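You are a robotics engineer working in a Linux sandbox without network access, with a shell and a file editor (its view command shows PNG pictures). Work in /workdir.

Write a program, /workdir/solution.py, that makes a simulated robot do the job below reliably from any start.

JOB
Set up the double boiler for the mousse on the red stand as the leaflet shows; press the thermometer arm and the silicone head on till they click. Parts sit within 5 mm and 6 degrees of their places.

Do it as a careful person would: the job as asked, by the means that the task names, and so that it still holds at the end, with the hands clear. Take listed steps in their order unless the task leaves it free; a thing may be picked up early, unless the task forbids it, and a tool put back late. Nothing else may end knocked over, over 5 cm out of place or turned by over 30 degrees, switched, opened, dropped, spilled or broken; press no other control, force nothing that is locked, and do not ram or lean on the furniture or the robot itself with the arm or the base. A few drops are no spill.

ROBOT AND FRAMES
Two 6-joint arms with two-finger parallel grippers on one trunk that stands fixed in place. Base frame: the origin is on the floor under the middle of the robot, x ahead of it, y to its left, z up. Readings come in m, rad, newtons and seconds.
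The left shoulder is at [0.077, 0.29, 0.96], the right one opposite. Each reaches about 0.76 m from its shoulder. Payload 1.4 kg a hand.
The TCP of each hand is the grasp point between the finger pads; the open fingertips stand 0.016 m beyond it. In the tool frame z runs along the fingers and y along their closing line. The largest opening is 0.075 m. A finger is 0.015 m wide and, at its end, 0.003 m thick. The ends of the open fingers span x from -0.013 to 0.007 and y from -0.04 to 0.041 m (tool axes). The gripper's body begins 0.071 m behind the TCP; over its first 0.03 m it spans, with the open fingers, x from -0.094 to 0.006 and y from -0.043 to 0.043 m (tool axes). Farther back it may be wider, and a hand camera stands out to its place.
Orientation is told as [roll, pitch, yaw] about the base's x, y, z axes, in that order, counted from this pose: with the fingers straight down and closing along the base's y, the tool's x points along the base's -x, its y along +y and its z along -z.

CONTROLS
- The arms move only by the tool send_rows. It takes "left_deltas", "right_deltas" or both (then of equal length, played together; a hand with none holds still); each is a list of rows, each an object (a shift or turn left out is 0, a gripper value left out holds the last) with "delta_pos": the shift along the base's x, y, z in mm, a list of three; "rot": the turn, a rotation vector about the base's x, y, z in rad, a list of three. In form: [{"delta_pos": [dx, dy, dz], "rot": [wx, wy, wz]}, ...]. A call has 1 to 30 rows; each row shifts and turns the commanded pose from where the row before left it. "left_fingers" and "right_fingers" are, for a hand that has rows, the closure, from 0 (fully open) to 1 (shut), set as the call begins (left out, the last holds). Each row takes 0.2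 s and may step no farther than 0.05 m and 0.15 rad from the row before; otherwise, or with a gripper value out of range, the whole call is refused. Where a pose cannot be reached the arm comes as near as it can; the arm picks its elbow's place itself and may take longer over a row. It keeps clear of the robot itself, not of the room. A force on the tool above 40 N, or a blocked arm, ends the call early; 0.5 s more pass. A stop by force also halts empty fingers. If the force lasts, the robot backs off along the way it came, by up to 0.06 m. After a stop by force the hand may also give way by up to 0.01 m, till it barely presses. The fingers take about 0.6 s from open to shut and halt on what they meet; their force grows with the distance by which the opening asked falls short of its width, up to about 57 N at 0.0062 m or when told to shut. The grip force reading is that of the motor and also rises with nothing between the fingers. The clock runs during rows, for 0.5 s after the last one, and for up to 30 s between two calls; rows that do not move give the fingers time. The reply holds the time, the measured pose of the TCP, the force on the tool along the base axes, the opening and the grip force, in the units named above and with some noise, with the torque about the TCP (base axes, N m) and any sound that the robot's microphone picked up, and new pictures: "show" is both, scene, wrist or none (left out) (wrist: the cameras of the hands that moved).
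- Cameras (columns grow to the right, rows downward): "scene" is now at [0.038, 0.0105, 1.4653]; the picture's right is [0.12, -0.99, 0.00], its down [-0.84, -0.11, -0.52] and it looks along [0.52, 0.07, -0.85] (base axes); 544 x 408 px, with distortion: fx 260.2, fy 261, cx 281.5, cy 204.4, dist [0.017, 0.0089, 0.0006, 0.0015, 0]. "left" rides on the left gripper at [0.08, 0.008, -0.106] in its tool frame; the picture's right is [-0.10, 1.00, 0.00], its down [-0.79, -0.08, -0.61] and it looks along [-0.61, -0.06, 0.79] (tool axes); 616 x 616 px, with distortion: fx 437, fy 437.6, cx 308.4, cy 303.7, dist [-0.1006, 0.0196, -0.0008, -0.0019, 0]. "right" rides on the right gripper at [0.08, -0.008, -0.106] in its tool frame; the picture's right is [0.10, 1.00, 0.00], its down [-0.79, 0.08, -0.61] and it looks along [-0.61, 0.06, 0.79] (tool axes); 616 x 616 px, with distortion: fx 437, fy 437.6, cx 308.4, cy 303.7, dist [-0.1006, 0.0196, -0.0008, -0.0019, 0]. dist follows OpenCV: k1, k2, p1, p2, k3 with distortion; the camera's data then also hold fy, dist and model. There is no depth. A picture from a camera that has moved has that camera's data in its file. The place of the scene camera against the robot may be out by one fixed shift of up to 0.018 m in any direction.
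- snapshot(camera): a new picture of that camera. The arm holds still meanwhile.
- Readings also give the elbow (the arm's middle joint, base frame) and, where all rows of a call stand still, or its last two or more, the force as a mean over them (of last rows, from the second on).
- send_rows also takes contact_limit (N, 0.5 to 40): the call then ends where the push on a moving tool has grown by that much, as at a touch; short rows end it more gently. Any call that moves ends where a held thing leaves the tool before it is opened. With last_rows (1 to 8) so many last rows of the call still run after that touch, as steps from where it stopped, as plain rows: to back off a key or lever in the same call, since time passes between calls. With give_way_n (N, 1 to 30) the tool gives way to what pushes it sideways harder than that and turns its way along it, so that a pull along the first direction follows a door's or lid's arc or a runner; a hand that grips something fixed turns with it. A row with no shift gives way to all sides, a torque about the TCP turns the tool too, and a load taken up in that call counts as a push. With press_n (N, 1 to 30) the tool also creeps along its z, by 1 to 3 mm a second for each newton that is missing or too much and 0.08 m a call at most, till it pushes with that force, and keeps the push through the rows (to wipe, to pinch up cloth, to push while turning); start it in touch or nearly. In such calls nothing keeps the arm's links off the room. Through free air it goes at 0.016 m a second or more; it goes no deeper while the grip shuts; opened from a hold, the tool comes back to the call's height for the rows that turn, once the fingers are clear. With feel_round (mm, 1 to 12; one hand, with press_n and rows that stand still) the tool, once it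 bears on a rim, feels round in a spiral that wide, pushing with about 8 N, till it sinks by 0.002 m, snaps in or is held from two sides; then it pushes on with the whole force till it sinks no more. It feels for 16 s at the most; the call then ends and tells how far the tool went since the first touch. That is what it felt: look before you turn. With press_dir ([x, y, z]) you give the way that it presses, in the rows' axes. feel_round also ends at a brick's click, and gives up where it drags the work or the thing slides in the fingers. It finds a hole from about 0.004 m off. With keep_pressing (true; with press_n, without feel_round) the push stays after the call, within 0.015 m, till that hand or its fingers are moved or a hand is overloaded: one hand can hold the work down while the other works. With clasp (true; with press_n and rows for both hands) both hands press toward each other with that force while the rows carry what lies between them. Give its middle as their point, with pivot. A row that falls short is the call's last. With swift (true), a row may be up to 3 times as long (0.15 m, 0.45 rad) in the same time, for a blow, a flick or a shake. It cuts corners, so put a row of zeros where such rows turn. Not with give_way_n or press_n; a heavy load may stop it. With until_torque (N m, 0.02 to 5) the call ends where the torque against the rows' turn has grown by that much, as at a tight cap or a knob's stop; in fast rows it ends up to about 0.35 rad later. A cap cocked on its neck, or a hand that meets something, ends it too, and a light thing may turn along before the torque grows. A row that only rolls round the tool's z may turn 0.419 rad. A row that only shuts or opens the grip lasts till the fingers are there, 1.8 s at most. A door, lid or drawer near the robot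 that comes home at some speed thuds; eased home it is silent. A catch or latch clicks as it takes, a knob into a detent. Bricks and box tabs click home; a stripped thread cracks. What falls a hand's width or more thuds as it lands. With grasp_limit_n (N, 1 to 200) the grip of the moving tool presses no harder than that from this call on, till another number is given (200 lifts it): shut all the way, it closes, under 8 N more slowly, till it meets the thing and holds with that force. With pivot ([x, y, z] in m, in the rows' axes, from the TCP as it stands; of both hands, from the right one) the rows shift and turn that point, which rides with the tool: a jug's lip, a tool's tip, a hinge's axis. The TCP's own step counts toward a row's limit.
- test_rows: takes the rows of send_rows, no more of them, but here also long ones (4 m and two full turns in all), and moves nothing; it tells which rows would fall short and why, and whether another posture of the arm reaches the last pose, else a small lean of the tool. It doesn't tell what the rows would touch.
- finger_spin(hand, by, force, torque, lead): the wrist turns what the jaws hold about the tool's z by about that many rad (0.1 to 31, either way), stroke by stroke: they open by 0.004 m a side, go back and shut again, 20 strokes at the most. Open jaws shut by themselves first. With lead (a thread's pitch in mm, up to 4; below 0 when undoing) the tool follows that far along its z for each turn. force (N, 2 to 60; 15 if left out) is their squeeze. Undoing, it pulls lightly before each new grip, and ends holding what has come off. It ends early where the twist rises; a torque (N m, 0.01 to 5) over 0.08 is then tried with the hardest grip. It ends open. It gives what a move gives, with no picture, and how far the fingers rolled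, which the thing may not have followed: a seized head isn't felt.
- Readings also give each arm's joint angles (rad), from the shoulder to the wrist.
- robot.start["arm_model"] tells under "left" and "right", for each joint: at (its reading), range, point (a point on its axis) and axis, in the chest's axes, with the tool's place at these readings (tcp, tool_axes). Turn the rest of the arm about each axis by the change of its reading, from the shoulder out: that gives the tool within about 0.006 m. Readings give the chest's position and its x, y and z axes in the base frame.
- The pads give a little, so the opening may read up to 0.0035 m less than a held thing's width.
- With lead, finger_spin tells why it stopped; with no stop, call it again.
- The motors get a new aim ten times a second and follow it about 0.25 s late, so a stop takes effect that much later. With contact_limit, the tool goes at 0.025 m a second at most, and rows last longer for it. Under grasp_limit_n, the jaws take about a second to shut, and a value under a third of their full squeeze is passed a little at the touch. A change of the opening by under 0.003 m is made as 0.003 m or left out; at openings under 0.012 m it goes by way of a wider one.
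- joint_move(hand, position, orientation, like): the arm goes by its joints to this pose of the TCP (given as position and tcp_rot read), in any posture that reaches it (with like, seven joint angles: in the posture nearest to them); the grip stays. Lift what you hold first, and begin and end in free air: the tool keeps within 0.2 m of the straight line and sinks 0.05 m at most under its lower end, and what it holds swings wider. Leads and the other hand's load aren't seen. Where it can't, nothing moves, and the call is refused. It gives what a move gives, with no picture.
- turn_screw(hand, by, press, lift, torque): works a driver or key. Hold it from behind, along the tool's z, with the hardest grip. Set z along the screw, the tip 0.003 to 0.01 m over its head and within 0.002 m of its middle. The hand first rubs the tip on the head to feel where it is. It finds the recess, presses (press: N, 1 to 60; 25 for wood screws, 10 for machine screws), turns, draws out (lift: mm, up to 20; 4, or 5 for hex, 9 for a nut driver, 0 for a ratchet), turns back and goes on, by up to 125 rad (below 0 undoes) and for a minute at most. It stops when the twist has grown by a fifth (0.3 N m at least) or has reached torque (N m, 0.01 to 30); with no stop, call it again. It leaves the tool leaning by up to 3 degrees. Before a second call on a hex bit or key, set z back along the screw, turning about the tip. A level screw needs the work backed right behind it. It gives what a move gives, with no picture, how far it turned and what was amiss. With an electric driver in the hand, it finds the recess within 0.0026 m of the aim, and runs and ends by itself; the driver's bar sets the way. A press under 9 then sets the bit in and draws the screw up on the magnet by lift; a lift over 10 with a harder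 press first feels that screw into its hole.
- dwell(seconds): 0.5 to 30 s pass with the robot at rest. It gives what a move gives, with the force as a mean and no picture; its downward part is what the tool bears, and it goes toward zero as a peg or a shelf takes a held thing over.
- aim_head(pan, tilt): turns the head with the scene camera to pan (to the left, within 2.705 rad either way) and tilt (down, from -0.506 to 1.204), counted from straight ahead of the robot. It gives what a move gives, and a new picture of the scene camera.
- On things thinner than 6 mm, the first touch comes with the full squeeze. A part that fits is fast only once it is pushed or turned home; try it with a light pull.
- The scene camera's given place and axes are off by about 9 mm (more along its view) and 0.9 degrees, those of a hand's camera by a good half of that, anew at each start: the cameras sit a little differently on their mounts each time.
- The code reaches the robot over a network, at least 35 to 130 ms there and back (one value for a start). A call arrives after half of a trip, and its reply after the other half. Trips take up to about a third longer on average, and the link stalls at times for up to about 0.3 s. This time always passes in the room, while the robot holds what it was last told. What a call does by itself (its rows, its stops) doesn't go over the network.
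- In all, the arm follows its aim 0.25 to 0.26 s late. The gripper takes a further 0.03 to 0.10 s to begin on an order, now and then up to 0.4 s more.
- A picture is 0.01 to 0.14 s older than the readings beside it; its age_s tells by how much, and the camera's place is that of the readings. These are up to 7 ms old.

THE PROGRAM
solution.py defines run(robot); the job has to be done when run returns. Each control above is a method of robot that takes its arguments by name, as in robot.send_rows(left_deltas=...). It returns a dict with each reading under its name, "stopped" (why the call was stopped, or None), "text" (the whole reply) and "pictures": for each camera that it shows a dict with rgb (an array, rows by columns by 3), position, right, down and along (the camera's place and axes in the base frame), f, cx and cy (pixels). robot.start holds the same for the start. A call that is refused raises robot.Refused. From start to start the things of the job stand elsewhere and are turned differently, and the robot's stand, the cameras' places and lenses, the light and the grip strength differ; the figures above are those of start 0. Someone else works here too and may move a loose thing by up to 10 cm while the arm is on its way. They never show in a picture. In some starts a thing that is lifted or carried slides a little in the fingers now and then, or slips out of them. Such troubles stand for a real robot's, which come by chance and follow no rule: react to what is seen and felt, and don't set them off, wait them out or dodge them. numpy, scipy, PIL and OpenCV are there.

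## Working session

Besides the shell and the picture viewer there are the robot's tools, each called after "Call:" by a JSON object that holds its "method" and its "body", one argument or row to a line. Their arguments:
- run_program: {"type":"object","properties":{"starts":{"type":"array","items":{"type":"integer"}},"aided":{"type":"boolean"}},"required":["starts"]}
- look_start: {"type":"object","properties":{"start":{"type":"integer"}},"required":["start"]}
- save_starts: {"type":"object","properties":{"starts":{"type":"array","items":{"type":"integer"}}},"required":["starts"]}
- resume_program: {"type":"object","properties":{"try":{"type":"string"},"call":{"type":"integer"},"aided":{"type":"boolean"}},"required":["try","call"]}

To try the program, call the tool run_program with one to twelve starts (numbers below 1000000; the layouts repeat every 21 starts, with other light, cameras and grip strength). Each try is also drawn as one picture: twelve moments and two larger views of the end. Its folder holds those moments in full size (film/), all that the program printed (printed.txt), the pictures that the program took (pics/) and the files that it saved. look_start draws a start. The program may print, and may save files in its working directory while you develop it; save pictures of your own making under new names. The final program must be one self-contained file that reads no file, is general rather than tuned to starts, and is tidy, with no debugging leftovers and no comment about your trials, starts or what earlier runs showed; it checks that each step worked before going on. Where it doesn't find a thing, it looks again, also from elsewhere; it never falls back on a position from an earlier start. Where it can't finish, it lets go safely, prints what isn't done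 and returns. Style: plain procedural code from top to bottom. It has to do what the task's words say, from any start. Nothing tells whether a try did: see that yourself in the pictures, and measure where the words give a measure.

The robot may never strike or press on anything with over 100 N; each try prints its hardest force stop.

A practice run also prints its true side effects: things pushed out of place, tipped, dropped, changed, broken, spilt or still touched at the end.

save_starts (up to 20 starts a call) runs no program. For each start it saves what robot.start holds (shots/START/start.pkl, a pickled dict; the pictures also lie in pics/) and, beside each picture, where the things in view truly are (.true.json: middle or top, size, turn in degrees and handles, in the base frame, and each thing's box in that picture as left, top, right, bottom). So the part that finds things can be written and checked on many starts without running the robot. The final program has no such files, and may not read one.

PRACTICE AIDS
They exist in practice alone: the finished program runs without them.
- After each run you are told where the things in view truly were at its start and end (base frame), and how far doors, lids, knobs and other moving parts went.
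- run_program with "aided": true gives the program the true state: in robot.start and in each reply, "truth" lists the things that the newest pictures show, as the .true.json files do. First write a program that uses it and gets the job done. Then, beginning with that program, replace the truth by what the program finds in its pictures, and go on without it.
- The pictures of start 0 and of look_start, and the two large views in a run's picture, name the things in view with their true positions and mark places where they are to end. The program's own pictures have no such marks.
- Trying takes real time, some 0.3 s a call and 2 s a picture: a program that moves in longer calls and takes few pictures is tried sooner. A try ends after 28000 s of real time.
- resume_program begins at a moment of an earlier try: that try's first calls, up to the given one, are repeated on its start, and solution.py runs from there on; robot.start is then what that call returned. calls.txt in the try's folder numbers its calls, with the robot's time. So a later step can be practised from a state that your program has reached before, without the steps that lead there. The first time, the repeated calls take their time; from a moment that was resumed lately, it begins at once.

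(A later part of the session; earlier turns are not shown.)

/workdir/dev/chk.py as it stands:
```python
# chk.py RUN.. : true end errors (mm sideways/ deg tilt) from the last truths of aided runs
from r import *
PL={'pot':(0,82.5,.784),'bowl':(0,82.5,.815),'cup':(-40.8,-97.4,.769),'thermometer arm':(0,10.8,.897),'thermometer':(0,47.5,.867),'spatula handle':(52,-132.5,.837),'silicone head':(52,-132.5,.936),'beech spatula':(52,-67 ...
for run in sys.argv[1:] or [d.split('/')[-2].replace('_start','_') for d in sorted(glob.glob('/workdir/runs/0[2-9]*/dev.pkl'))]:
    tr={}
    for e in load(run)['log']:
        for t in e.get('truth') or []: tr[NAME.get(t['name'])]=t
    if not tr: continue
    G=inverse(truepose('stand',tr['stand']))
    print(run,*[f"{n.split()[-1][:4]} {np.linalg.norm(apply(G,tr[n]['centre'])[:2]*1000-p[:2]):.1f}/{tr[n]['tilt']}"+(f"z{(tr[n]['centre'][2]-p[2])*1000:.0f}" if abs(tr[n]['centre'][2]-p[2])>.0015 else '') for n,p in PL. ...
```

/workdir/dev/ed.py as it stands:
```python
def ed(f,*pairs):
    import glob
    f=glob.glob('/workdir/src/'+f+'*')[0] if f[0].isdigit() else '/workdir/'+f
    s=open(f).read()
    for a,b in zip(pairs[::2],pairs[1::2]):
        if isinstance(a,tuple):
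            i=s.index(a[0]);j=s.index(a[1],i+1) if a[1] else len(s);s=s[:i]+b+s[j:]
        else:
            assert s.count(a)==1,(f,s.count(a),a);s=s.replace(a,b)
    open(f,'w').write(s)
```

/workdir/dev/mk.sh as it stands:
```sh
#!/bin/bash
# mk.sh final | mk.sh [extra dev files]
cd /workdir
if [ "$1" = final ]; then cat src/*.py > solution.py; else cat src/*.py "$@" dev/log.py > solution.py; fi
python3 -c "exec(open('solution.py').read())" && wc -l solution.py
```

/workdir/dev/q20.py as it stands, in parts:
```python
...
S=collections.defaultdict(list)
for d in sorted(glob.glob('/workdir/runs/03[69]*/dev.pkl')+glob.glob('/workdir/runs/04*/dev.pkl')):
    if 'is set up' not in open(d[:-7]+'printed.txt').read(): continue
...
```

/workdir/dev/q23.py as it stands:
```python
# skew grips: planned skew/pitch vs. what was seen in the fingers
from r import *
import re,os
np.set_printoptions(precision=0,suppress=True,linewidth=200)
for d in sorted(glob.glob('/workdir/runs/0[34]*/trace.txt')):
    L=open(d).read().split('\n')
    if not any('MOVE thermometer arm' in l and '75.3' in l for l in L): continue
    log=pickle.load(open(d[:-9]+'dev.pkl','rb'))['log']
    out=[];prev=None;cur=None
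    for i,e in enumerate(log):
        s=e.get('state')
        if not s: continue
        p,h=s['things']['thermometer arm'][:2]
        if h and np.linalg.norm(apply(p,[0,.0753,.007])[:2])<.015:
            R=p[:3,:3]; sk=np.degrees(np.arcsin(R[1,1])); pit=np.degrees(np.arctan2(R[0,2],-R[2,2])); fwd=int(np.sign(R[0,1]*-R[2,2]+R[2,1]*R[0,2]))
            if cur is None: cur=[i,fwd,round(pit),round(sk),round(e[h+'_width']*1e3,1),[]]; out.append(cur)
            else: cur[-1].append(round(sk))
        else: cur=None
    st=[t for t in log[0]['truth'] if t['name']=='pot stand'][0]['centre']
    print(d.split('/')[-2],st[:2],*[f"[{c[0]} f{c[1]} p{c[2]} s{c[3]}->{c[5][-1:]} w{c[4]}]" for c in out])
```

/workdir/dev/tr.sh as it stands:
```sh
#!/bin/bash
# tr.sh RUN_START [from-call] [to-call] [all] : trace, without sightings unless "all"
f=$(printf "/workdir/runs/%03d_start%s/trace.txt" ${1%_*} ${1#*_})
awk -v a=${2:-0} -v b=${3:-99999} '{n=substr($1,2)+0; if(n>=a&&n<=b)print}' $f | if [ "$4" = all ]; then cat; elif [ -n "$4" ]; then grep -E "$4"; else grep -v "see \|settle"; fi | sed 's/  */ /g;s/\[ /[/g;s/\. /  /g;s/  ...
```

Call:
{"method": "run_program", "body": {
  "starts": [153,132,111,48,126,105,157,115,121,130],
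  "aided": true
}}

```text
start 153: the program ran to its end; ended at 917 s after 435 calls; force stops 0; side effects: none; picture: runs/043_start153/film.png
truly, at the start (base frame, m): pot stand middle [0.603, 0.102, 0.821], turned -92.0 degrees; small steel pot middle [0.44, 0.44, 0.776], turned 33.0 degrees; small glass bowl middle [0.694, 0.436, 0.773], turned -5.0 degrees; chocolate chunk middle [0.471, 0.248, 0.748], turned 3.0 degrees; chocolate chunk middle [0.388, -0.028, 0.748], turned -142.0 degrees; chocolate chunk middle [0.407, 0.142, 0.756], turned 172.0 degrees; yolk cup middle [0.405, 0.28, 0.761], turned -171.0 degrees; beech spatula middle [0.508, -0.284, 0.763], turned -90.0 degrees; spatula handle middle [0.512, -0.227, 0.764], turned -92.0 degrees; dial thermometer middle [0.531, -0.198, 0.808], turned 10.0 degrees; silicone head middle [0.446, -0.153, 0.765], turned -90.0 degrees; thermometer arm middle [0.741, -0.298, 0.747], turned -150.0 degrees; chocolate platter middle [0.431, 0.108, 0.744], turned -80.0 degrees; door lever middle [0.239, 0.622, 1.021], turned to -0.0 degrees (shut 0.0, open 40.0); utensil rest middle [0.518, -0.216, 0.793], turned -90.0 degrees
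truly, at the end (base frame, m): pot stand middle [0.603, 0.102, 0.821], turned -92.0 degrees; small steel pot middle [0.605, 0.183, 0.784], turned -94.0 degrees; small glass bowl middle [0.604, 0.183, 0.815], turned -9.0 degrees; chocolate chunk middle [0.625, 0.172, 0.795], turned -33.0 degrees; chocolate chunk middle [0.607, 0.207, 0.795], turned -93.0 degrees; chocolate chunk middle [0.585, 0.172, 0.795], turned -152.0 degrees; yolk cup middle [0.559, 0.007, 0.769], turned -123.0 degrees; beech spatula middle [0.654, 0.033, 0.863], turned -94.0 degrees; spatula handle middle [0.651, -0.032, 0.837], turned -93.0 degrees; dial thermometer middle [0.604, 0.151, 0.867], turned -23.0 degrees; silicone head middle [0.651, -0.032, 0.936], turned -94.0 degrees; thermometer arm middle [0.604, 0.113, 0.897], turned -92.0 degrees; door lever middle [0.239, 0.622, 1.021], turned to -0.0 degrees (shut 0.0, open 40.0); utensil rest middle [0.518, -0.216, 0.793], turned -90.0 degrees
truly, parts that move: door lever turns from 0 (shut) to 40 (open) degrees: -0 at the start, -0 to -0 on the way, -0 at the end
The double boiler is set up.

start 132: the program ran to its end; ended at 1126 s after 501 calls; force stops 0; side effects: none; picture: runs/043_start132/film.png
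truly, at the start (base frame, m): pot stand middle [0.603, 0.102, 0.821], turned -92.0 degrees; small steel pot middle [0.44, 0.44, 0.776], turned 33.0 degrees; small glass bowl middle [0.694, 0.436, 0.773], turned -5.0 degrees; chocolate chunk middle [0.471, 0.248, 0.748], turned 3.0 degrees; chocolate chunk middle [0.388, -0.028, 0.748], turned -142.0 degrees; chocolate chunk middle [0.407, 0.142, 0.756], turned 172.0 degrees; yolk cup middle [0.405, 0.28, 0.761], turned -171.0 degrees; beech spatula middle [0.508, -0.284, 0.763], turned -90.0 degrees; spatula handle middle [0.512, -0.227, 0.764], turned -92.0 degrees; dial thermometer middle [0.531, -0.198, 0.808], turned 10.0 degrees; silicone head middle [0.446, -0.153, 0.765], turned -90.0 degrees; thermometer arm middle [0.741, -0.298, 0.747], turned -150.0 degrees; chocolate platter middle [0.431, 0.108, 0.744], turned -80.0 degrees; utensil rest middle [0.518, -0.216, 0.793], turned -90.0 degrees
truly, at the end (base frame, m): pot stand middle [0.603, 0.102, 0.821], turned -92.0 degrees; small steel pot middle [0.605, 0.184, 0.784], turned -93.0 degrees; small glass bowl middle [0.603, 0.184, 0.815], turned -16.0 degrees; chocolate chunk middle [0.627, 0.171, 0.795], turned -33.0 degrees; chocolate chunk middle [0.607, 0.207, 0.795], turned -91.0 degrees; chocolate chunk middle [0.586, 0.173, 0.795], turned -62.0 degrees; yolk cup middle [0.56, 0.007, 0.769], turned -115.0 degrees; beech spatula middle [0.653, 0.033, 0.863], turned -94.0 degrees; spatula handle middle [0.652, -0.031, 0.837], turned -91.0 degrees; dial thermometer middle [0.604, 0.15, 0.867], turned -21.0 degrees; silicone head middle [0.652, -0.03, 0.936], turned -89.0 degrees; thermometer arm middle [0.604, 0.113, 0.897], turned -92.0 degrees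; door lever middle [0.239, 0.622, 1.021], turned to -0.0 degrees (shut 0.0, open 40.0); utensil rest middle [0.518, -0.216, 0.793], turned -90.0 degrees
truly, parts that move: door lever turns from 0 (shut) to 40 (open) degrees: -0 at the start, -0 to -0 on the way, -0 at the end
the thermometer lies differently
the beech spatula slipped out of the fingers
The double boiler is set up.

start 111: the program ran to its end; ended at 1034 s after 471 calls; force stops 0; side effects: none; picture: runs/043_start111/film.png
truly, at the start (base frame, m): pot stand middle [0.603, 0.102, 0.821], turned -92.0 degrees; small steel pot middle [0.44, 0.44, 0.776], turned 33.0 degrees; small glass bowl middle [0.694, 0.436, 0.773], turned -5.0 degrees; chocolate chunk middle [0.471, 0.248, 0.748], turned 3.0 degrees; chocolate chunk middle [0.388, -0.028, 0.748], turned -142.0 degrees; chocolate chunk middle [0.407, 0.142, 0.756], turned 172.0 degrees; yolk cup middle [0.405, 0.28, 0.761], turned -171.0 degrees; beech spatula middle [0.508, -0.284, 0.763], turned -90.0 degrees; spatula handle middle [0.512, -0.227, 0.764], turned -92.0 degrees; dial thermometer middle [0.531, -0.198, 0.808], turned 10.0 degrees; silicone head middle [0.446, -0.153, 0.765], turned -90.0 degrees; thermometer arm middle [0.741, -0.298, 0.747], turned -150.0 degrees; chocolate platter middle [0.431, 0.108, 0.744], turned -80.0 degrees; utensil rest middle [0.518, -0.216, 0.793], turned -90.0 degrees
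truly, at the end (base frame, m): pot stand middle [0.603, 0.102, 0.821], turned -92.0 degrees; small steel pot middle [0.605, 0.184, 0.784], turned -93.0 degrees; small glass bowl middle [0.605, 0.183, 0.815], turned -8.0 degrees; chocolate chunk middle [0.583, 0.174, 0.795], turned 119.0 degrees; chocolate chunk middle [0.627, 0.172, 0.795], turned -123.0 degrees; chocolate chunk middle [0.605, 0.208, 0.795], turned 178.0 degrees; yolk cup middle [0.557, 0.006, 0.769], turned -114.0 degrees; beech spatula middle [0.654, 0.033, 0.863], turned -93.0 degrees; spatula handle middle [0.652, -0.032, 0.837], turned -92.0 degrees; dial thermometer middle [0.604, 0.149, 0.867], turned -112.0 degrees; silicone head middle [0.652, -0.032, 0.936], turned -94.0 degrees; thermometer arm middle [0.604, 0.113, 0.897], turned -91.0 degrees; door lever middle [0.239, 0.622, 1.021], turned to -0.0 degrees (shut 0.0, open 40.0); utensil rest middle [0.518, -0.216, 0.793], turned -90.0 degrees
truly, parts that move: door lever turns from 0 (shut) to 40 (open) degrees: -0 at the start, -0 to -0 on the way, -0 at the end
the thermometer arm is not where it was
The double boiler is set up.

start 48: the program ran to its end; ended at 1029 s after 469 calls; force stops 0; side effects: none; picture: runs/043_start48/film.png
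truly, at the start (base frame, m): pot stand middle [0.603, 0.102, 0.821], turned -92.0 degrees; small steel pot middle [0.44, 0.44, 0.776], turned 33.0 degrees; small glass bowl middle [0.694, 0.436, 0.773], turned -5.0 degrees; chocolate chunk middle [0.471, 0.248, 0.748], turned 3.0 degrees; chocolate chunk middle [0.388, -0.028, 0.748], turned -142.0 degrees; chocolate chunk middle [0.407, 0.142, 0.756], turned 172.0 degrees; yolk cup middle [0.405, 0.28, 0.761], turned -171.0 degrees; beech spatula middle [0.508, -0.284, 0.763], turned -90.0 degrees; spatula handle middle [0.512, -0.227, 0.764], turned -92.0 degrees; dial thermometer middle [0.531, -0.198, 0.808], turned 10.0 degrees; silicone head middle [0.446, -0.153, 0.765], turned -90.0 degrees; thermometer arm middle [0.741, -0.298, 0.747], turned -150.0 degrees; chocolate platter middle [0.431, 0.108, 0.744], turned -80.0 degrees; utensil rest middle [0.518, -0.216, 0.793], turned -90.0 degrees
truly, at the end (base frame, m): pot stand middle [0.603, 0.102, 0.821], turned -92.0 degrees; small steel pot middle [0.606, 0.184, 0.784], turned -95.0 degrees; small glass bowl middle [0.607, 0.183, 0.815], turned -6.0 degrees; chocolate chunk middle [0.585, 0.174, 0.795], turned 28.0 degrees; chocolate chunk middle [0.626, 0.172, 0.795], turned -123.0 degrees; chocolate chunk middle [0.606, 0.208, 0.795], turned 177.0 degrees; yolk cup middle [0.559, 0.006, 0.769], turned -123.0 degrees; beech spatula middle [0.654, 0.034, 0.863], turned -89.0 degrees; spatula handle middle [0.651, -0.031, 0.837], turned -93.0 degrees; dial thermometer middle [0.604, 0.15, 0.867], turned -111.0 degrees; silicone head middle [0.652, -0.031, 0.936], turned -94.0 degrees; thermometer arm middle [0.604, 0.113, 0.897], turned -91.0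 degrees; door lever middle [0.239, 0.622, 1.021], turned to -0.0 degrees (shut 0.0, open 40.0); utensil rest middle [0.518, -0.216, 0.793], turned -90.0 degrees
truly, parts that move: door lever turns from 0 (shut) to 40 (open) degrees: -0 at the start, -0 to -0 on the way, -0 at the end
the fingers did not get hold of the chunk 2
the fingers did not get hold of the silicone head
The double boiler is set up.

start 126: the program ran to its end; ended at 1029 s after 503 calls; force stops 0; side effects: none; picture: runs/043_start126/film.png
truly, at the start (base frame, m): pot stand middle [0.584, 0.036, 0.821], turned -89.0 degrees; small steel pot middle [0.444, 0.349, 0.776], turned 135.0 degrees; small glass bowl middle [0.71, 0.372, 0.773], turned -86.0 degrees; chocolate chunk middle [0.367, -0.037, 0.748], turned -179.0 degrees; chocolate chunk middle [0.378, 0.022, 0.752], turned 34.0 degrees; chocolate chunk middle [0.422, -0.107, 0.752], turned -161.0 degrees; yolk cup middle [0.424, 0.135, 0.761], turned -91.0 degrees; beech spatula middle [0.545, -0.397, 0.763], turned -94.0 degrees; spatula handle middle [0.553, -0.337, 0.764], turned -94.0 degrees; dial thermometer middle [0.603, -0.191, 0.758], turned -176.0 degrees; silicone head middle [0.492, -0.262, 0.765], turned -94.0 degrees; thermometer arm middle [0.413, -0.154, 0.747], turned -180.0 degrees; chocolate platter middle [0.423, 0.0, 0.744], turned -90.0 degrees; utensil rest middle [0.56, -0.329, 0.793], turned -94.0 degrees
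truly, at the end (base frame, m): pot stand middle [0.584, 0.036, 0.821], turned -89.0 degrees; small steel pot middle [0.582, 0.12, 0.784], turned 89.0 degrees; small glass bowl middle [0.58, 0.12, 0.815], turned -96.0 degrees; chocolate chunk middle [0.604, 0.106, 0.795], turned -121.0 degrees; chocolate chunk middle [0.561, 0.106, 0.795], turned -151.0 degrees; chocolate chunk middle [0.583, 0.141, 0.795], turned -91.0 degrees; yolk cup middle [0.544, -0.062, 0.769], turned -121.0 degrees; beech spatula middle [0.636, -0.03, 0.863], turned -86.0 degrees; spatula handle middle [0.637, -0.096, 0.837], turned -89.0 degrees; dial thermometer middle [0.583, 0.084, 0.867], turned -180.0 degrees; silicone head middle [0.637, -0.096, 0.936], turned -87.0 degrees; thermometer arm middle [0.584, 0.047, 0.897], turned -89.0 degrees; door lever middle [0.239, 0.522, 1.021], turned to -0.0 degrees (shut 0.0, open 40.0); utensil rest middle [0.56, -0.329, 0.793], turned -94.0 degrees
truly, parts that move: door lever turns from 0 (shut) to 40 (open) degrees: -0 at the start, -0 to -0 on the way, -0 at the end
The double boiler is set up.

start 105: the program ran to its end; ended at 1010 s after 468 calls; force stops 0; side effects: none; picture: runs/043_start105/film.png
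truly, at the start (base frame, m): pot stand middle [0.584, 0.036, 0.821], turned -89.0 degrees; small steel pot middle [0.444, 0.349, 0.776], turned 135.0 degrees; small glass bowl middle [0.71, 0.372, 0.773], turned -86.0 degrees; chocolate chunk middle [0.367, -0.037, 0.748], turned -179.0 degrees; chocolate chunk middle [0.378, 0.022, 0.752], turned 34.0 degrees; chocolate chunk middle [0.422, -0.107, 0.752], turned -161.0 degrees; yolk cup middle [0.424, 0.135, 0.761], turned -91.0 degrees; beech spatula middle [0.545, -0.397, 0.763], turned -94.0 degrees; spatula handle middle [0.553, -0.337, 0.764], turned -94.0 degrees; dial thermometer middle [0.603, -0.191, 0.758], turned -176.0 degrees; silicone head middle [0.492, -0.262, 0.765], turned -94.0 degrees; thermometer arm middle [0.413, -0.154, 0.747], turned -180.0 degrees; chocolate platter middle [0.423, 0.0, 0.744], turned -90.0 degrees; utensil rest middle [0.56, -0.329, 0.793], turned -94.0 degrees; door lever middle [0.239, 0.522, 1.021], turned to -0.0 degrees (shut 0.0, open 40.0)
truly, at the end (base frame, m): pot stand middle [0.584, 0.036, 0.821], turned -89.0 degrees; small steel pot middle [0.584, 0.12, 0.784], turned 91.0 degrees; small glass bowl middle [0.583, 0.121, 0.815], turned -102.0 degrees; chocolate chunk middle [0.602, 0.107, 0.795], turned -120.0 degrees; chocolate chunk middle [0.562, 0.106, 0.795], turned 30.0 degrees; chocolate chunk middle [0.585, 0.141, 0.795], turned -179.0 degrees; yolk cup middle [0.543, -0.063, 0.769], turned -103.0 degrees; beech spatula middle [0.637, -0.032, 0.863], turned -88.0 degrees; spatula handle middle [0.637, -0.097, 0.837], turned -91.0 degrees; dial thermometer middle [0.583, 0.083, 0.867], turned 176.0 degrees; silicone head middle [0.637, -0.096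, 0.936], turned -92.0 degrees; thermometer arm middle [0.584, 0.047, 0.897], turned -89.0 degrees; door lever middle [0.239, 0.522, 1.021], turned to -0.0 degrees (shut 0.0, open 40.0); utensil rest middle [0.56, -0.329, 0.793], turned -94.0 degrees
truly, parts that move: door lever turns from 0 (shut) to 40 (open) degrees: -0 at the start, -0 to -0 on the way, -0 at the end
The double boiler is set up.

start 157: the program ran to its end; ended at 1009 s after 450 calls; force stops 0; side effects: none; picture: runs/043_start157/film.png
truly, at the start (base frame, m): pot stand middle [0.565, 0.039, 0.821], turned -93.0 degrees; small steel pot middle [0.418, 0.425, 0.776], turned 176.0 degrees; small glass bowl middle [0.636, 0.412, 0.773], turned -1.0 degrees; chocolate chunk middle [0.363, -0.001, 0.753], turned -92.0 degrees; chocolate chunk middle [0.368, 0.152, 0.756], turned -16.0 degrees; chocolate chunk middle [0.343, -0.063, 0.748], turned -60.0 degrees; yolk cup middle [0.379, 0.231, 0.761], turned -67.0 degrees; beech spatula middle [0.466, -0.358, 0.763], turned -87.0 degrees; spatula handle middle [0.466, -0.298, 0.764], turned -87.0 degrees; dial thermometer middle [0.708, -0.229, 0.751], turned -131.0 degrees; silicone head middle [0.396, -0.231, 0.765], turned -87.0 degrees; thermometer arm middle [0.494, -0.225, 0.755], turned -177.0 degrees; chocolate platter middle [0.39, 0.07, 0.744], turned -80.0 degrees; utensil rest middle [0.472, -0.29, 0.793], turned -87.0 degrees
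truly, at the end (base frame, m): pot stand middle [0.565, 0.039, 0.821], turned -93.0 degrees; small steel pot middle [0.569, 0.123, 0.784], turned 88.0 degrees; small glass bowl middle [0.57, 0.123, 0.815], turned -18.0 degrees; chocolate chunk middle [0.571, 0.144, 0.795], turned -94.0 degrees; chocolate chunk middle [0.55, 0.111, 0.795], turned 117.0 degrees; chocolate chunk middle [0.588, 0.109, 0.795], turned -32.0 degrees; yolk cup middle [0.518, -0.057, 0.769], turned -100.0 degrees; beech spatula middle [0.614, -0.031, 0.863], turned -96.0 degrees; spatula handle middle [0.61, -0.096, 0.837], turned -90.0 degrees; dial thermometer middle [0.568, 0.087, 0.867], turned 102.0 degrees; silicone head middle [0.61, -0.096, 0.936], turned -90.0 degrees; thermometer arm middle [0.565, 0.05, 0.897], turned -93.0 degrees; door lever middle [0.189, 0.572, 1.021], turned to -0.0 degrees (shut 0.0, open 40.0); utensil rest middle [0.472, -0.29, 0.793], turned -87.0 degrees
truly, parts that move: door lever turns from 0 (shut) to 40 (open) degrees: -0 at the start, -0 to -0 on the way, -0 at the end
the thermometer lies differently
The double boiler is set up.

start 115: the program ran to its end; ended at 1072 s after 486 calls; force stops 0; side effects: none; picture: runs/043_start115/film.png
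truly, at the start (base frame, m): pot stand middle [0.565, 0.039, 0.821], turned -93.0 degrees; small steel pot middle [0.418, 0.425, 0.776], turned 176.0 degrees; small glass bowl middle [0.636, 0.412, 0.773], turned -1.0 degrees; chocolate chunk middle [0.363, -0.001, 0.753], turned -92.0 degrees; chocolate chunk middle [0.368, 0.152, 0.756], turned -16.0 degrees; chocolate chunk middle [0.343, -0.063, 0.748], turned -60.0 degrees; yolk cup middle [0.379, 0.231, 0.761], turned -67.0 degrees; beech spatula middle [0.466, -0.358, 0.763], turned -87.0 degrees; spatula handle middle [0.466, -0.298, 0.764], turned -87.0 degrees; dial thermometer middle [0.708, -0.229, 0.751], turned -131.0 degrees; silicone head middle [0.396, -0.231, 0.765], turned -87.0 degrees; thermometer arm middle [0.494, -0.225, 0.755], turned -177.0 degrees; chocolate platter middle [0.39, 0.07, 0.744], turned -80.0 degrees; utensil rest middle [0.472, -0.29, 0.793], turned -87.0 degrees
truly, at the end (base frame, m): pot stand middle [0.565, 0.039, 0.821], turned -93.0 degrees; small steel pot middle [0.569, 0.121, 0.784], turned 87.0 degrees; small glass bowl middle [0.568, 0.12, 0.815], turned -28.0 degrees; chocolate chunk middle [0.568, 0.145, 0.795], turned -93.0 degrees; chocolate chunk middle [0.588, 0.11, 0.795], turned 57.0 degrees; chocolate chunk middle [0.547, 0.112, 0.795], turned 27.0 degrees; yolk cup middle [0.519, -0.056, 0.769], turned -92.0 degrees; beech spatula middle [0.614, -0.03, 0.863], turned -90.0 degrees; spatula handle middle [0.611, -0.095, 0.837], turned -91.0 degrees; dial thermometer middle [0.568, 0.087, 0.867], turned 119.0 degrees; silicone head middle [0.612, -0.095, 0.936], turned -90.0 degrees; thermometer arm middle [0.566, 0.05, 0.897], turned -93.0 degrees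; door lever middle [0.189, 0.572, 1.021], turned to -0.0 degrees (shut 0.0, open 40.0); utensil rest middle [0.472, -0.29, 0.793], turned -86.0 degrees
truly, parts that move: door lever turns from 0 (shut) to 40 (open) degrees: -0 at the start, -0 to -0 on the way, -0 at the end
the chunk 2 is not where it was
the thermometer lies differently
The double boiler is set up.

start 121: the program ran to its end; ended at 960 s after 427 calls; force stops 0; side effects: none; picture: runs/043_start121/film.png
truly, at the start (base frame, m): pot stand middle [0.423, 0.142, 0.821], turned -90.0 degrees; small steel pot middle [0.294, 0.532, 0.776], turned 50.0 degrees; small glass bowl middle [0.553, 0.46, 0.773], turned 94.0 degrees; chocolate chunk middle [0.543, 0.23, 0.748], turned 77.0 degrees; chocolate chunk middle [0.282, 0.169, 0.756], turned 178.0 degrees; chocolate chunk middle [0.234, 0.199, 0.756], turned 138.0 degrees; yolk cup middle [0.257, 0.287, 0.761], turned -96.0 degrees; beech spatula middle [0.401, -0.268, 0.763], turned -85.0 degrees; spatula handle middle [0.4, -0.208, 0.764], turned -85.0 degrees; dial thermometer middle [0.52, -0.2, 0.765], turned -43.0 degrees; silicone head middle [0.329, -0.142, 0.765], turned -85.0 degrees; thermometer arm middle [0.23, -0.135, 0.747], turned -89.0 degrees; chocolate platter middle [0.256, 0.144, 0.744], turned -85.0 degrees; utensil rest middle [0.405, -0.199, 0.793], turned -85.0 degrees; double boiler leaflet middle [0.677, 0.15, 0.873], turned -90.0 degrees
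truly, at the end (base frame, m): pot stand middle [0.423, 0.142, 0.821], turned -90.0 degrees; small steel pot middle [0.422, 0.224, 0.784], turned -90.0 degrees; small glass bowl middle [0.422, 0.224, 0.815], turned 9.0 degrees; chocolate chunk middle [0.422, 0.248, 0.795], turned 0.0 degrees; chocolate chunk middle [0.402, 0.213, 0.795], turned -60.0 degrees; chocolate chunk middle [0.444, 0.212, 0.795], turned -121.0 degrees; yolk cup middle [0.382, 0.045, 0.769], turned -90.0 degrees; beech spatula middle [0.475, 0.074, 0.863], turned -88.0 degrees; spatula handle middle [0.475, 0.009, 0.837], turned -93.0 degrees; dial thermometer middle [0.423, 0.19, 0.867], turned 63.0 degrees; silicone head middle [0.475, 0.01, 0.936], turned -93.0 degrees; thermometer arm middle [0.423, 0.153, 0.897], turned -90.0 degrees; utensil rest middle [0.405, -0.199, 0.793], turned -85.0 degrees
truly, parts that move: door lever turns from 0 (shut) to 40 (open) degrees: -0 at the start, -0 to -0 on the way, -0 at the end
The double boiler is set up.

start 130: the program ran to its end; ended at 1030 s after 480 calls; force stops 0; side effects: none; picture: runs/043_start130/film.png
truly, at the start (base frame, m): pot stand middle [0.48, 0.068, 0.821], turned -90.0 degrees; small steel pot middle [0.369, 0.451, 0.776], turned -39.0 degrees; small glass bowl middle [0.597, 0.413, 0.773], turned -6.0 degrees; chocolate chunk middle [0.351, -0.096, 0.748], turned 89.0 degrees; chocolate chunk middle [0.348, 0.219, 0.748], turned 3.0 degrees; chocolate chunk middle [0.321, 0.174, 0.756], turned -87.0 degrees; yolk cup middle [0.313, 0.281, 0.761], turned -93.0 degrees; beech spatula middle [0.514, -0.312, 0.763], turned -91.0 degrees; spatula handle middle [0.501, -0.254, 0.764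], turned -108.0 degrees; dial thermometer middle [0.66, -0.206, 0.755], turned -74.0 degrees; silicone head middle [0.455, -0.179, 0.765], turned -91.0 degrees; thermometer arm middle [0.552, -0.182, 0.755], turned 179.0 degrees; chocolate platter middle [0.323, 0.1, 0.744], turned -90.0 degrees; utensil rest middle [0.526, -0.244, 0.793], turned -91.0 degrees; double boiler leaflet middle [0.721, 0.097, 0.873], turned -92.0 degrees
truly, at the end (base frame, m): pot stand middle [0.48, 0.068, 0.821], turned -90.0 degrees; small steel pot middle [0.48, 0.151, 0.784], turned -90.0 degrees; small glass bowl middle [0.48, 0.151, 0.815], turned -14.0 degrees; chocolate chunk middle [0.461, 0.139, 0.795], turned -151.0 degrees; chocolate chunk middle [0.483, 0.174, 0.795], turned 177.0 degrees; chocolate chunk middle [0.501, 0.139, 0.795], turned -30.0 degrees; yolk cup middle [0.439, -0.028, 0.769], turned -165.0 degrees; beech spatula middle [0.532, 0.0, 0.863], turned -88.0 degrees; spatula handle middle [0.531, -0.064, 0.837], turned -90.0 degrees; dial thermometer middle [0.479, 0.116, 0.867], turned -124.0 degrees; silicone head middle [0.531, -0.064, 0.936], turned -87.0 degrees; thermometer arm middle [0.48, 0.08, 0.897], turned -90.0 degrees; door lever middle [0.139, 0.622, 1.021], turned to -0.0 degrees (shut 0.0, open 40.0); utensil rest middle [0.526, -0.244, 0.793], turned -91.0 degrees
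truly, parts that move: door lever turns from 0 (shut) to 40 (open) degrees: -0 at the start, -0 to -0 on the way, -0 at the end
the thermometer lies differently
the thermometer lies differently
the spatula handle slipped out of the fingers
The double boiler is set up.
```

```bash
cd /workdir/dev; rm -rf /tmp/src_c12b; cp -r ../src /tmp/src_c12b; sed -i "s#runs/0\[34\]\*#runs/04[3-9]*#" q23.py; python3 q23.py; sed -i "s#glob.glob('/workdir/runs/03\[69\]\*/dev.pkl')+glob.glob('/workdir/runs/04\*/dev.pkl')#glob.glob('/workdir/runs/04[2-9]*/dev.pkl')#" q20.py; python3 q20.py | cut -c1-170; python3 chk.py 43_153 43_132 43_111 43_48 43_126 43_105 43_157 43_115 43_121 43_130; for r in 43_48 42_151 43_111 43_115; do echo == $r; n=$(./tr.sh $r 0 999 SETBACK | sed 's/^\[\([0-9]*\).*/\1/'); for k in $n; do W=150 ./tr.sh $r $((k-14)) $((k+8)) "MOVE|settle|fingers|SETB|AGAIN done|REPLY|PLACED"; done; done
```

```text
043_start105 [0.584, 0.036] [248 f1 p-45 s19->[25] w18.4]
043_start111 [0.603, 0.102] [264 f1 p-45 s19->[24] w18.4]
043_start115 [0.565, 0.039] [272 f1 p-45 s19->[26] w18.6]
043_start121 [0.423, 0.142] [257 f-1 p15 s10->[11] w19.6]
043_start126 [0.584, 0.036] [281 f1 p-45 s19->[26] w18.2]
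043_start132 [0.603, 0.102] [250 f1 p-45 s19->[24] w18.3]
043_start153 [0.603, 0.102] [237 f1 p-45 s19->[23] w18.3]
043_start157 [0.565, 0.039] [234 f1 p-45 s19->[25] w18.1]
043_start48 [0.603, 0.102] [258 f1 p-45 s19->[28] w18.4]
/workdir/runs/043_start105/dev.pkl [array([-1.5,  0.2]), array([ 0. , -0.1]), array([ 2.8, -1.5])]
pot 15 [-0.3  0.5] [1.  1.1] min [-1.9 -1.5] max [2.  2.5] worst [2.1 2.4 2.6]
bowl 15 [-0.5  0.3] [1.4 1.4] min [-2.9 -1.5] max [1.2 2.5] worst [2.9 3.  3.3]
cup 15 [-0.4  0.2] [1.  0.6] min [-1.9 -0.9] max [1.2 1.4] worst [1.8 1.9 2.1]
thermometer arm 15 [0.1 0.5] [0.5 0.4] min [-1.2  0.2] max [0.6 1.2] worst [1.2 1.2 1.7]
thermometer 15 [-0.3  0.4] [0.7 0.6] min [-1.9 -0.5] max [1.  1.5] worst [1.1 1.7 2.4]
spatula handle 15 [0.1 0.3] [0.9 0.8] min [-1.3 -1.4] max [1.6 1.4] worst [1.7 1.9 2.1]
silicone head 15 [0.1 0.5] [1.2 0.8] min [-1.3 -0.5] max [1.9 2.3] worst [2.1 2.3 2.8]
beech spatula 15 [0.3 0.3] [0.9 0.9] min [-1.6 -1.4] max [2.  2.4] worst [1.9 2.1 2.4]
chunk0 15 [-0.3  0.3] [1.  0.8] min [-2.  -0.9] max [1.2 1.8] worst [1.9 2.2 2.7]
chunk1 15 [0.2 0.5] [1.3 0.8] min [-1.7 -1.2] max [2.8 1.9] worst [2.1 2.1 3.2]
chunk2 15 [ 0.1 -0.6] [1.6 0.8] min [-2.6 -1.5] max [3.  0.6] worst [2.6 3.  3.2]
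leaflet 15 [0. 0.] [0. 0.] min [0. 0.] max [0. 0.] worst [0. 0. 0.]
43_153 pot 1.7/0 bowl 2.4/0 cup 0.9/0 arm 0.7/0 ther 1.7/0 hand 0.7/0 head 0.7/1 spat 1.4/0
43_132 pot 1.0/0 bowl 2.9/0 cup 1.5/0 arm 0.7/0 ther 0.8/0 hand 2.1/0 head 2.8/0 spat 0.5/0
43_111 pot 1.0/0 bowl 1.7/0 cup 1.8/0 arm 0.7/0 ther 0.8/0 hand 1.7/0 head 1.7/0 spat 1.4/0
43_48 pot 0.5/0 bowl 1.8/0 cup 0.2/0 arm 0.7/0 ther 0.8/0 hand 1.4/0 head 2.1/0 spat 1.9/0
43_126 pot 1.6/0 bowl 3.0/0 cup 0.9/0 arm 0.3/0 ther 0.5/0 hand 1.4/0 head 1.4/1 spat 1.3/0
43_105 pot 2.1/0 bowl 2.6/0 cup 2.1/0 arm 0.3/0 ther 0.5/0 hand 1.9/0 head 1.4/1 spat 1.4/0
43_157 pot 1.6/0 bowl 1.8/0 cup 1.4/0 arm 0.6/0 ther 0.8/0 hand 0.0/0 head 0.0/0 spat 0.6/0
43_115 pot 0.5/0 bowl 1.9/0 cup 0.2/0 arm 0.5/0 ther 0.8/0 hand 1.4/0 head 2.3/0 spat 1.3/0
43_121 pot 1.1/0 bowl 1.1/0 cup 0.4/0 arm 0.2/0 ther 0.5/0 hand 0.5/0 head 0.5/0 spat 0.5/0
43_130 pot 0.5/0 bowl 0.5/0 cup 1.4/0 arm 1.2/0 ther 1.1/0 hand 1.1/0 head 1.1/0 spat 0.5/0
== 43_48
[130 p50] fingers left 52 -> 51.8 0.1
[132 p52] PLACED chunk 1 [0.2 0.1 -0.9 0.1 0.3 -0.9] 
[132 p52] MOVE chunk 2 left gap 10 grip [0 0 5.] from [473 237 740.] q [5 44 96 37 69 -83.]
[138 p54] settle True n1 [-1.2 -0.5 0.6] bias [-0.5 2.3 -2.5 -1.8 1.9 -0.7]
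[140 p54] settle True n1 [0.7 0.1 -1 ] bias [-0.3 1.6 -2.3 0.7 1.4 -1.7]
[141 p54] fingers left 0 -> 0.0 38.5
[143 p54] fingers left 46 -> 45.9 0.1
[144 p54] SETBACK the fingers did not get hold of the chunk 2
[149 p56] AGAIN done chunk 2 [70.3 58.8 -1 ] 
[149 p56] MOVE chunk 2 left gap 10 grip [0 0 5.] from [543 296 740.] q [1 49 88 22 91 2.]
[379 p135] fingers right 26 -> 25.9 0.0
[381 p137] PLACED sp handle [1.3 -0.3 0.3 0.1 0.3 -2 ] 
[381 p137] MOVE silicone head right gap 9 grip [0 0 34.] from [397 -164 766.] q [19 43 92 40 92 20.]
[387 p139] settle True n1 [0.5 1.1 0.1] bias [3.4 -9.2 0 -2.2 7.4 -0.3]
[389 p139] settle True n1 [0.8 0.7 -0 ] bias [4.1 -7.8 0.3 1.5 7.7 2.3]
[390 p139] fingers right 0 -> 64.5 60.3
[392 p139] fingers right 75 -> 75.1 0.0
[393 p139] SETBACK the fingers did not get hold of the silicone head
[398 p141] AGAIN done silicone head [-0.4 -0.6 1.1] 
[398 p141] MOVE silicone head right gap 8 grip [0 0 26.] from [397 -165 768.] q [16 69 49 81 84 16.]
== 42_151
[372 p146] PLACED sp handle [0.2 0.3 -0.8 -0.2 0 2.5] 
[372 p146] MOVE silicone head right gap 8 grip [0 0 34.] from [418 -173 765.] q [16 51 78 51 90 16.]
[378 p148] settle True n1 [-0.7 0.3 -1.3] bias [1.7 -12.5 7 -8.4 5.6 0.7]
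[382 p148] settle True n3 [1.3 0.5 1.9] bias [0.6 -6.7 9.7 -4.3 3.3 0.7]
[383 p148] fingers right 0 -> 64.4 50.0
[385 p148] fingers right 75 -> 74.5 0.1
[386 p148] SETBACK the fingers did not get hold of the silicone head
[391 p150] AGAIN done silicone head [0 0.5 -1 ] 
[391 p150] MOVE silicone head right gap 7 grip [0 0 26.] from [418 -172 766.] q [15 67 52 76 86 15.]
== 43_111
[207 p82] settle True n2 [0.5 -0.3 0.7] bias [3.3 -5.5 -5.7 -0.4 -0 -0.4]
[211 p84] settle True n2 [-0.5 -0.8 -0.3] bias [1.9 -5.7 -5.4 -1.4 -0.4 -1.7]
[216 p86] fingers left 75 -> 75.1 0.1
[218 p88] PLACED cup [1.4 1.8 -0.5 -0.1 0.4 0 ] 
[218 p88] MOVE th arm right gap 11 grip [0 1 7.] from [690 -338 740.] STOP [439 244 740.] q [-8 72 48 22 65 -28.]
[218 p88] SETBACK no free way for the left hand
[225 p90] settle True n1 [0.7 -0.1 -0.3] bias [2.1 -4.5 -2.2 2.3 3.7 4.4]
[235 p92] MOVE th arm right gap 0 grip [0 1 7.] from [692 -340 766.] STOP [385 -91 740.] q [-9 70 46 26 65 -28.]
[238 p93] settle True n1 [0.4 0.9 1.1] bias [3 -3.2 -1.1 -5.3 1 2.4]
[242 p93] fingers right 44 -> 43.9 0.0
[243 p93] MOVE th arm left gap 13 grip [0 75.3 7 ] from [387 -89 742.] q [33 41 110 -4 58 -40.]
[248 p95] SETBACK the th arm is not where it was
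[253 p97] AGAIN done th arm [64 5.3 -0.2] 
[253 p97] MOVE th arm left gap 10 grip [0 75.3 7 ] from [448 -83 742.] q [27 54 86 15 50 -53.]
== 43_115
[122 p48] settle True n1 [-0.9 0.4 -0.8] bias [2.6 -0.5 -1.5 -4.5 -3.4 2.8]
[127 p50] fingers left 52 -> 51.8 0.1
[129 p52] PLACED chunk 1 [-1 0.9 -0.8 0.4 0.1 0.4] 
[129 p52] MOVE chunk 2 left gap 8 grip [0 0 5.] from [355 -61 738.] q [50 48 88 25 87 -9.]
[134 p54] SETBACK the chunk 2 is not where it was
[139 p56] AGAIN done chunk 2 [8.7 -63.7 0.4] 
[139 p56] MOVE chunk 2 left gap 9 grip [0 0 5.] from [363 -126 740.] q [55 58 69 33 89 -5.]
[321 p118] fingers right 0 -> 2.7 31.1
[324 p120] MOVE th right gap 0 grip [0 0 45.] from [766 -257 777.] STOP [477 -136 741.] q [4 66 60 4 94 60.]
[327 p121] settle True n1 [-0.3 1.6 1.5] bias [-1.8 -3.2 -5.1 -0.2 5.8 -2.9]
[331 p121] fingers right 29 -> 28.6 0.1
[332 p121] MOVE th right gap 24 grip [0 0 109.] from [480 -136 745.] q [43 44 94 42 95 -92.]
[334 p122] SETBACK the th lies differently
[339 p124] AGAIN done th [-2.3 0.5 -7.1] 
[339 p124] MOVE th right gap 21 grip [0 0 109.] from [480 -138 739.] q [44 38 108 32 100 -103.]
```

```bash
cd /workdir/dev; grep -n "rest = kind" -A10 ../src/20_shapes.py; grep -n "^def flat_grips" -A12 ../src/20_shapes.py; grep -n "^def supports" -A8 ../src/*.py | cut -d- -f3-; grep -n "rail" ../src/*.py; python3 r.py 43_48 "[138,139,142,143,144]" 3 530 head; for f in ../runs/0{39,40,42,43}_*/trace.txt; do awk '/MOVE silicone head/&&!/gap 0/{m=$0; sub(/.*gap/,"",m); sub(/from.*q/,"q",m)} /fingers .* 0 ->/&&m{print m, $(NF-1); m=""}' $f; done | sed 's/  */ /g;s/\. / /g' | awk '{print $NF, $0}' | sort -n | tail -12
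```

```text
184:    rest = kind(
185-        [block([(280, 200, 0), (280, 200, 8)], spacing=4), lathe([(15.7, 8), (15.7, 107)], 104.5, 67.7, n=32)],
186-        [box(280, 200, -10, 8), drum(16, 0, 107, 104.5, 67.7, 10), box(8, 110, 0, 20, 51, -41.5),
187-         box(8, 110, 0, 20, -70, -41.5), box(8, 66, 0, 20, -62, 62), box(8, 66, 0, 20, -102, 62)],
188-        flat=True, colour=(-0.5, 0.2, -0.21))
189-    sag = ry(np.radians(11))
190-    pot = kind(
191-        [lathe([(57, 0), (62.3, 2.3), (64.6, 7.5), (64.6, 69)], n=72, crease=3),
192-         lathe([(65.3 + 3.5 * np.cos(a), 69.6 + 2.4 * np.sin(a)) for a in np.radians(range(-90, 200, 30))], n=72, crease=3),
193-         above(lathe([(60.3, 0), (60.3, 5.9)], n=72), 1, False), pot_handle(1), pot_handle(-1)],
194-        [drum(65, 0, 71, wall=3), drum(68.5, 68, 71, wall=6), drum(62, 0, 3),
124:def flat_grips(thickness, stations):
125-    """Grips on the narrow sides of a flat utensil, at stations of (z, width, cost)."""
126-    return sum([grips((0, 0, z), Y, X, thickness / 2 - 1, width, cost) for z, width, cost in stations], [])
127-
128-
129-def edge_grips(thickness, width, stations):
130-    """Grips on the flat sides of a utensil that stands on its edge, good only for tipping it over."""
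131-    return sum([grips((0, 0, z) + (8 - width / 2) * down, X, down, 8, thickness, 1, final=False)
132-                for z in stations for down in (Y, -Y)], [])
133-
134-
135-def leaflet_kind():
136-    """The leaning leaflet. Its outline is faint against a wall, so the red stands that are printed on it count too."""
../src/50_plan.py:68:def supports(w):
    """The table and the boards that things may lie on."""
    return gather([table_solid()] + solids_of(w, [thing for thing in known(w) if thing.kind.flat]))


def surroundings(w, hand, skip=(), sink=0.0):
    """All that a hand has to keep clear of. Flat supports count as lower by `sink`: fingertips work close to them.

    The hands stay over the stretch that the things take up, since the room to the left of it is not surveyed.
46.9  8 grip [ 0 0 26.] q [ 3 51 86 63 88 4.] 46.9
46.9  8 grip [ 0 0 26.] q [-5 47 93 60 91 -3.] 46.9
46.9  9 grip [ 0 0 34.] q [ 7 55 70 50 91 10.] 46.9
47.0  6 grip [ 0 0 34.] q [ -3 43 101 56 94 -10.] 47.0
47.0  9 grip [ 0 0 26.] q [13 46 90 55 89 13.] 47.0
47.1  9 grip [ 0 0 26.] q [ 5 48 92 61 89 5.] 47.1
47.2  7 grip [ 0 0 26.] q [15 67 52 76 86 15.] 47.2
49.0  22 grip [ 0 0 34.] q [ 57 57 80 -49 146 -2.] 49.0
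49.4  23 grip [ 0 0 34.] q [ 27 38 111 -55 117 1.] 49.4
49.5  23 grip [ 0 0 34.] q [ 51 45 103 -58 142 -0.] 49.5
64.4  8 grip [ 0 0 34.] q [16 51 78 51 90 16.] 64.4
64.5  9 grip [ 0 0 34.] q [19 43 92 40 92 20.] 64.5
```

View /workdir/dev/v.jpg

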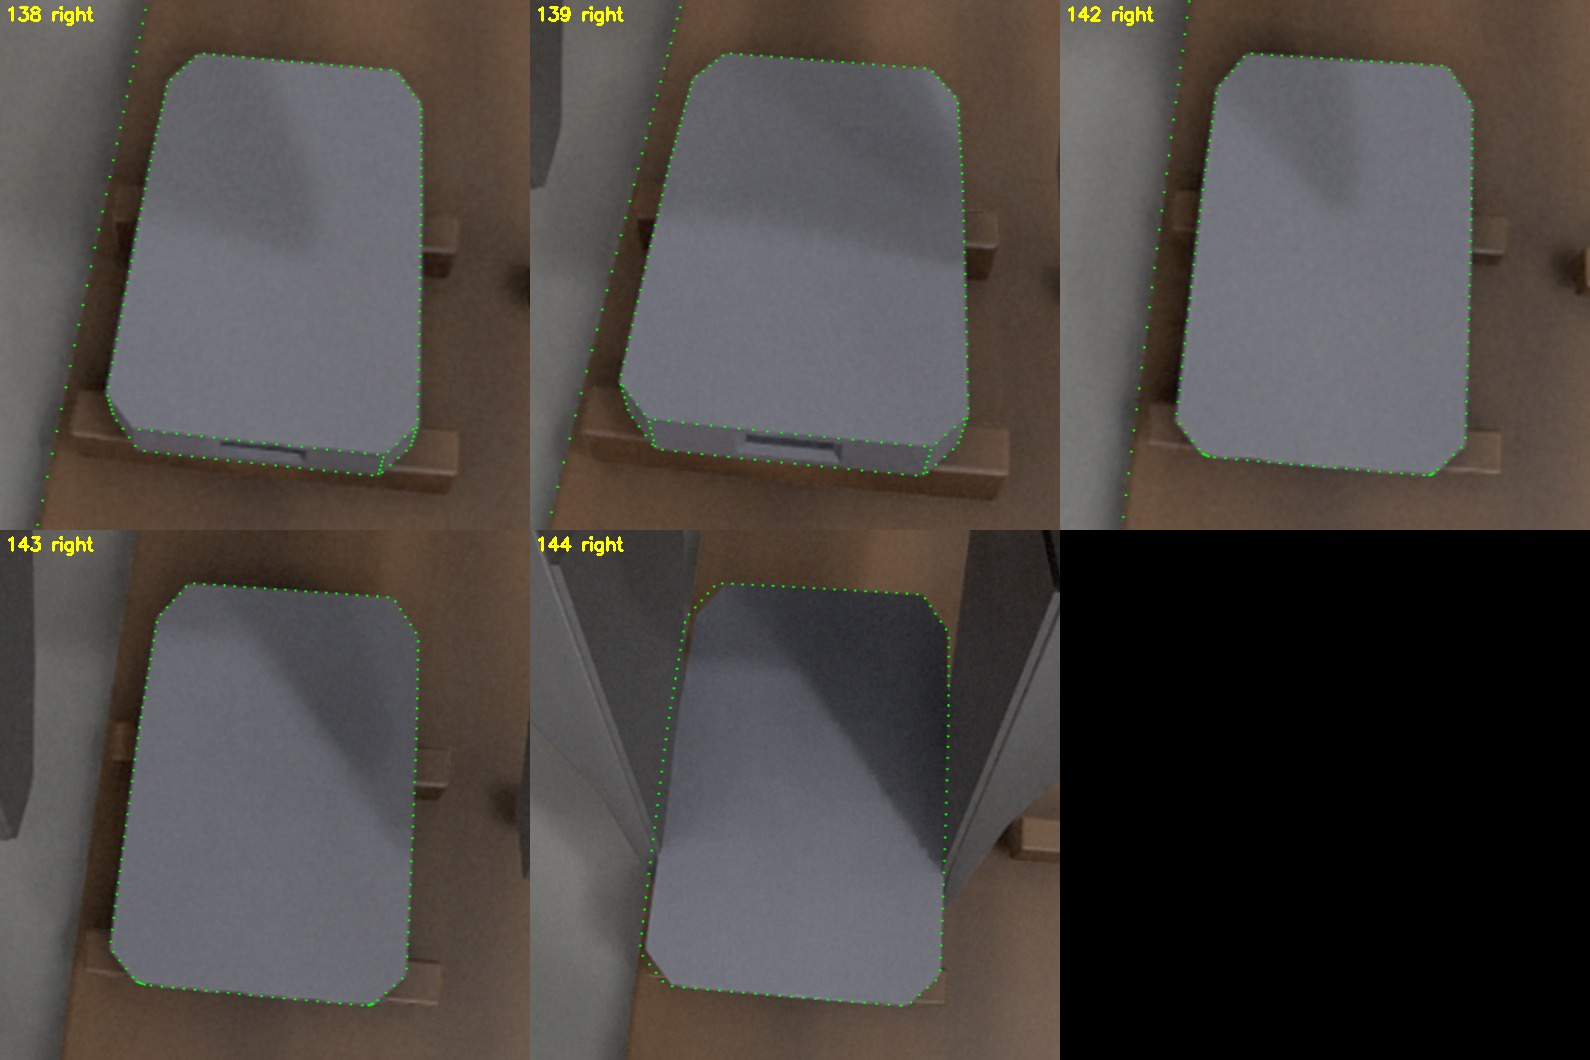

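```bash
cd /workdir/dev; cat > /tmp/e5.py <<'EOF'
from ed import ed
ed('20', '[(16, 50, 0.2), (26, 50, 0), (34, 50, 0), (42, 50, 0.2)]', '[(16, 50, 0.4), (25, 50, 0), (34, 50, 1), (42, 50, 1)]')
ed('90', '"""Takes a part in hand once: to press it home, to put it in its place, or to lay it down for a better grip."""',
 '"""Takes a part in hand once: to press or right it, to put it in its place, or to lay it down for a better grip."""')
EOF
PYTHONPATH=. python3 /tmp/e5.py; cd ..; dev/mk.sh final; rm -rf /tmp/src_c12c; cp -r src /tmp/src_c12c; awk 'length>127{print FILENAME":"FNR": "length}' src/*.py; python3 - <<'EOF'
import ast,re
s=open('/workdir/solution.py').read();t=ast.parse(s)
names=[n.name for n in t.body if isinstance(n,(ast.FunctionDef,ast.ClassDef))]+[x.id for n in t.body if isinstance(n,ast.Assign) for x in ast.walk(n.targets[0]) if isinstance(x,ast.Name)]
print('unused',[n for n in names if len(re.findall(r'\b'+n+r'\b',s))<2],'dups',[n for n in set(names) if names.count(n)>1])
for f in ast.walk(t):
    if isinstance(f,ast.FunctionDef):
        st={x.id for x in ast.walk(f) if isinstance(x,ast.Name) and isinstance(x.ctx,ast.Store)}|{a.arg for a in f.args.args};ld={x.id for x in ast.walk(f) if isinstance(x,ast.Name) and isinstance(x.ctx,ast.Load)}
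        if st-ld-{'_'}: print(f.name,st-ld-{'_'})
EOF
```

```text
2278 solution.py
src/20_shapes.py:142: 129
src/50_plan.py:354: 128
src/70_find.py:94: 129
src/80_skills.py:176: 129
unused ['run'] dups []
can_put {'thing'}
liking {'q'}
liking {'rays'}
liking {'q'}
```

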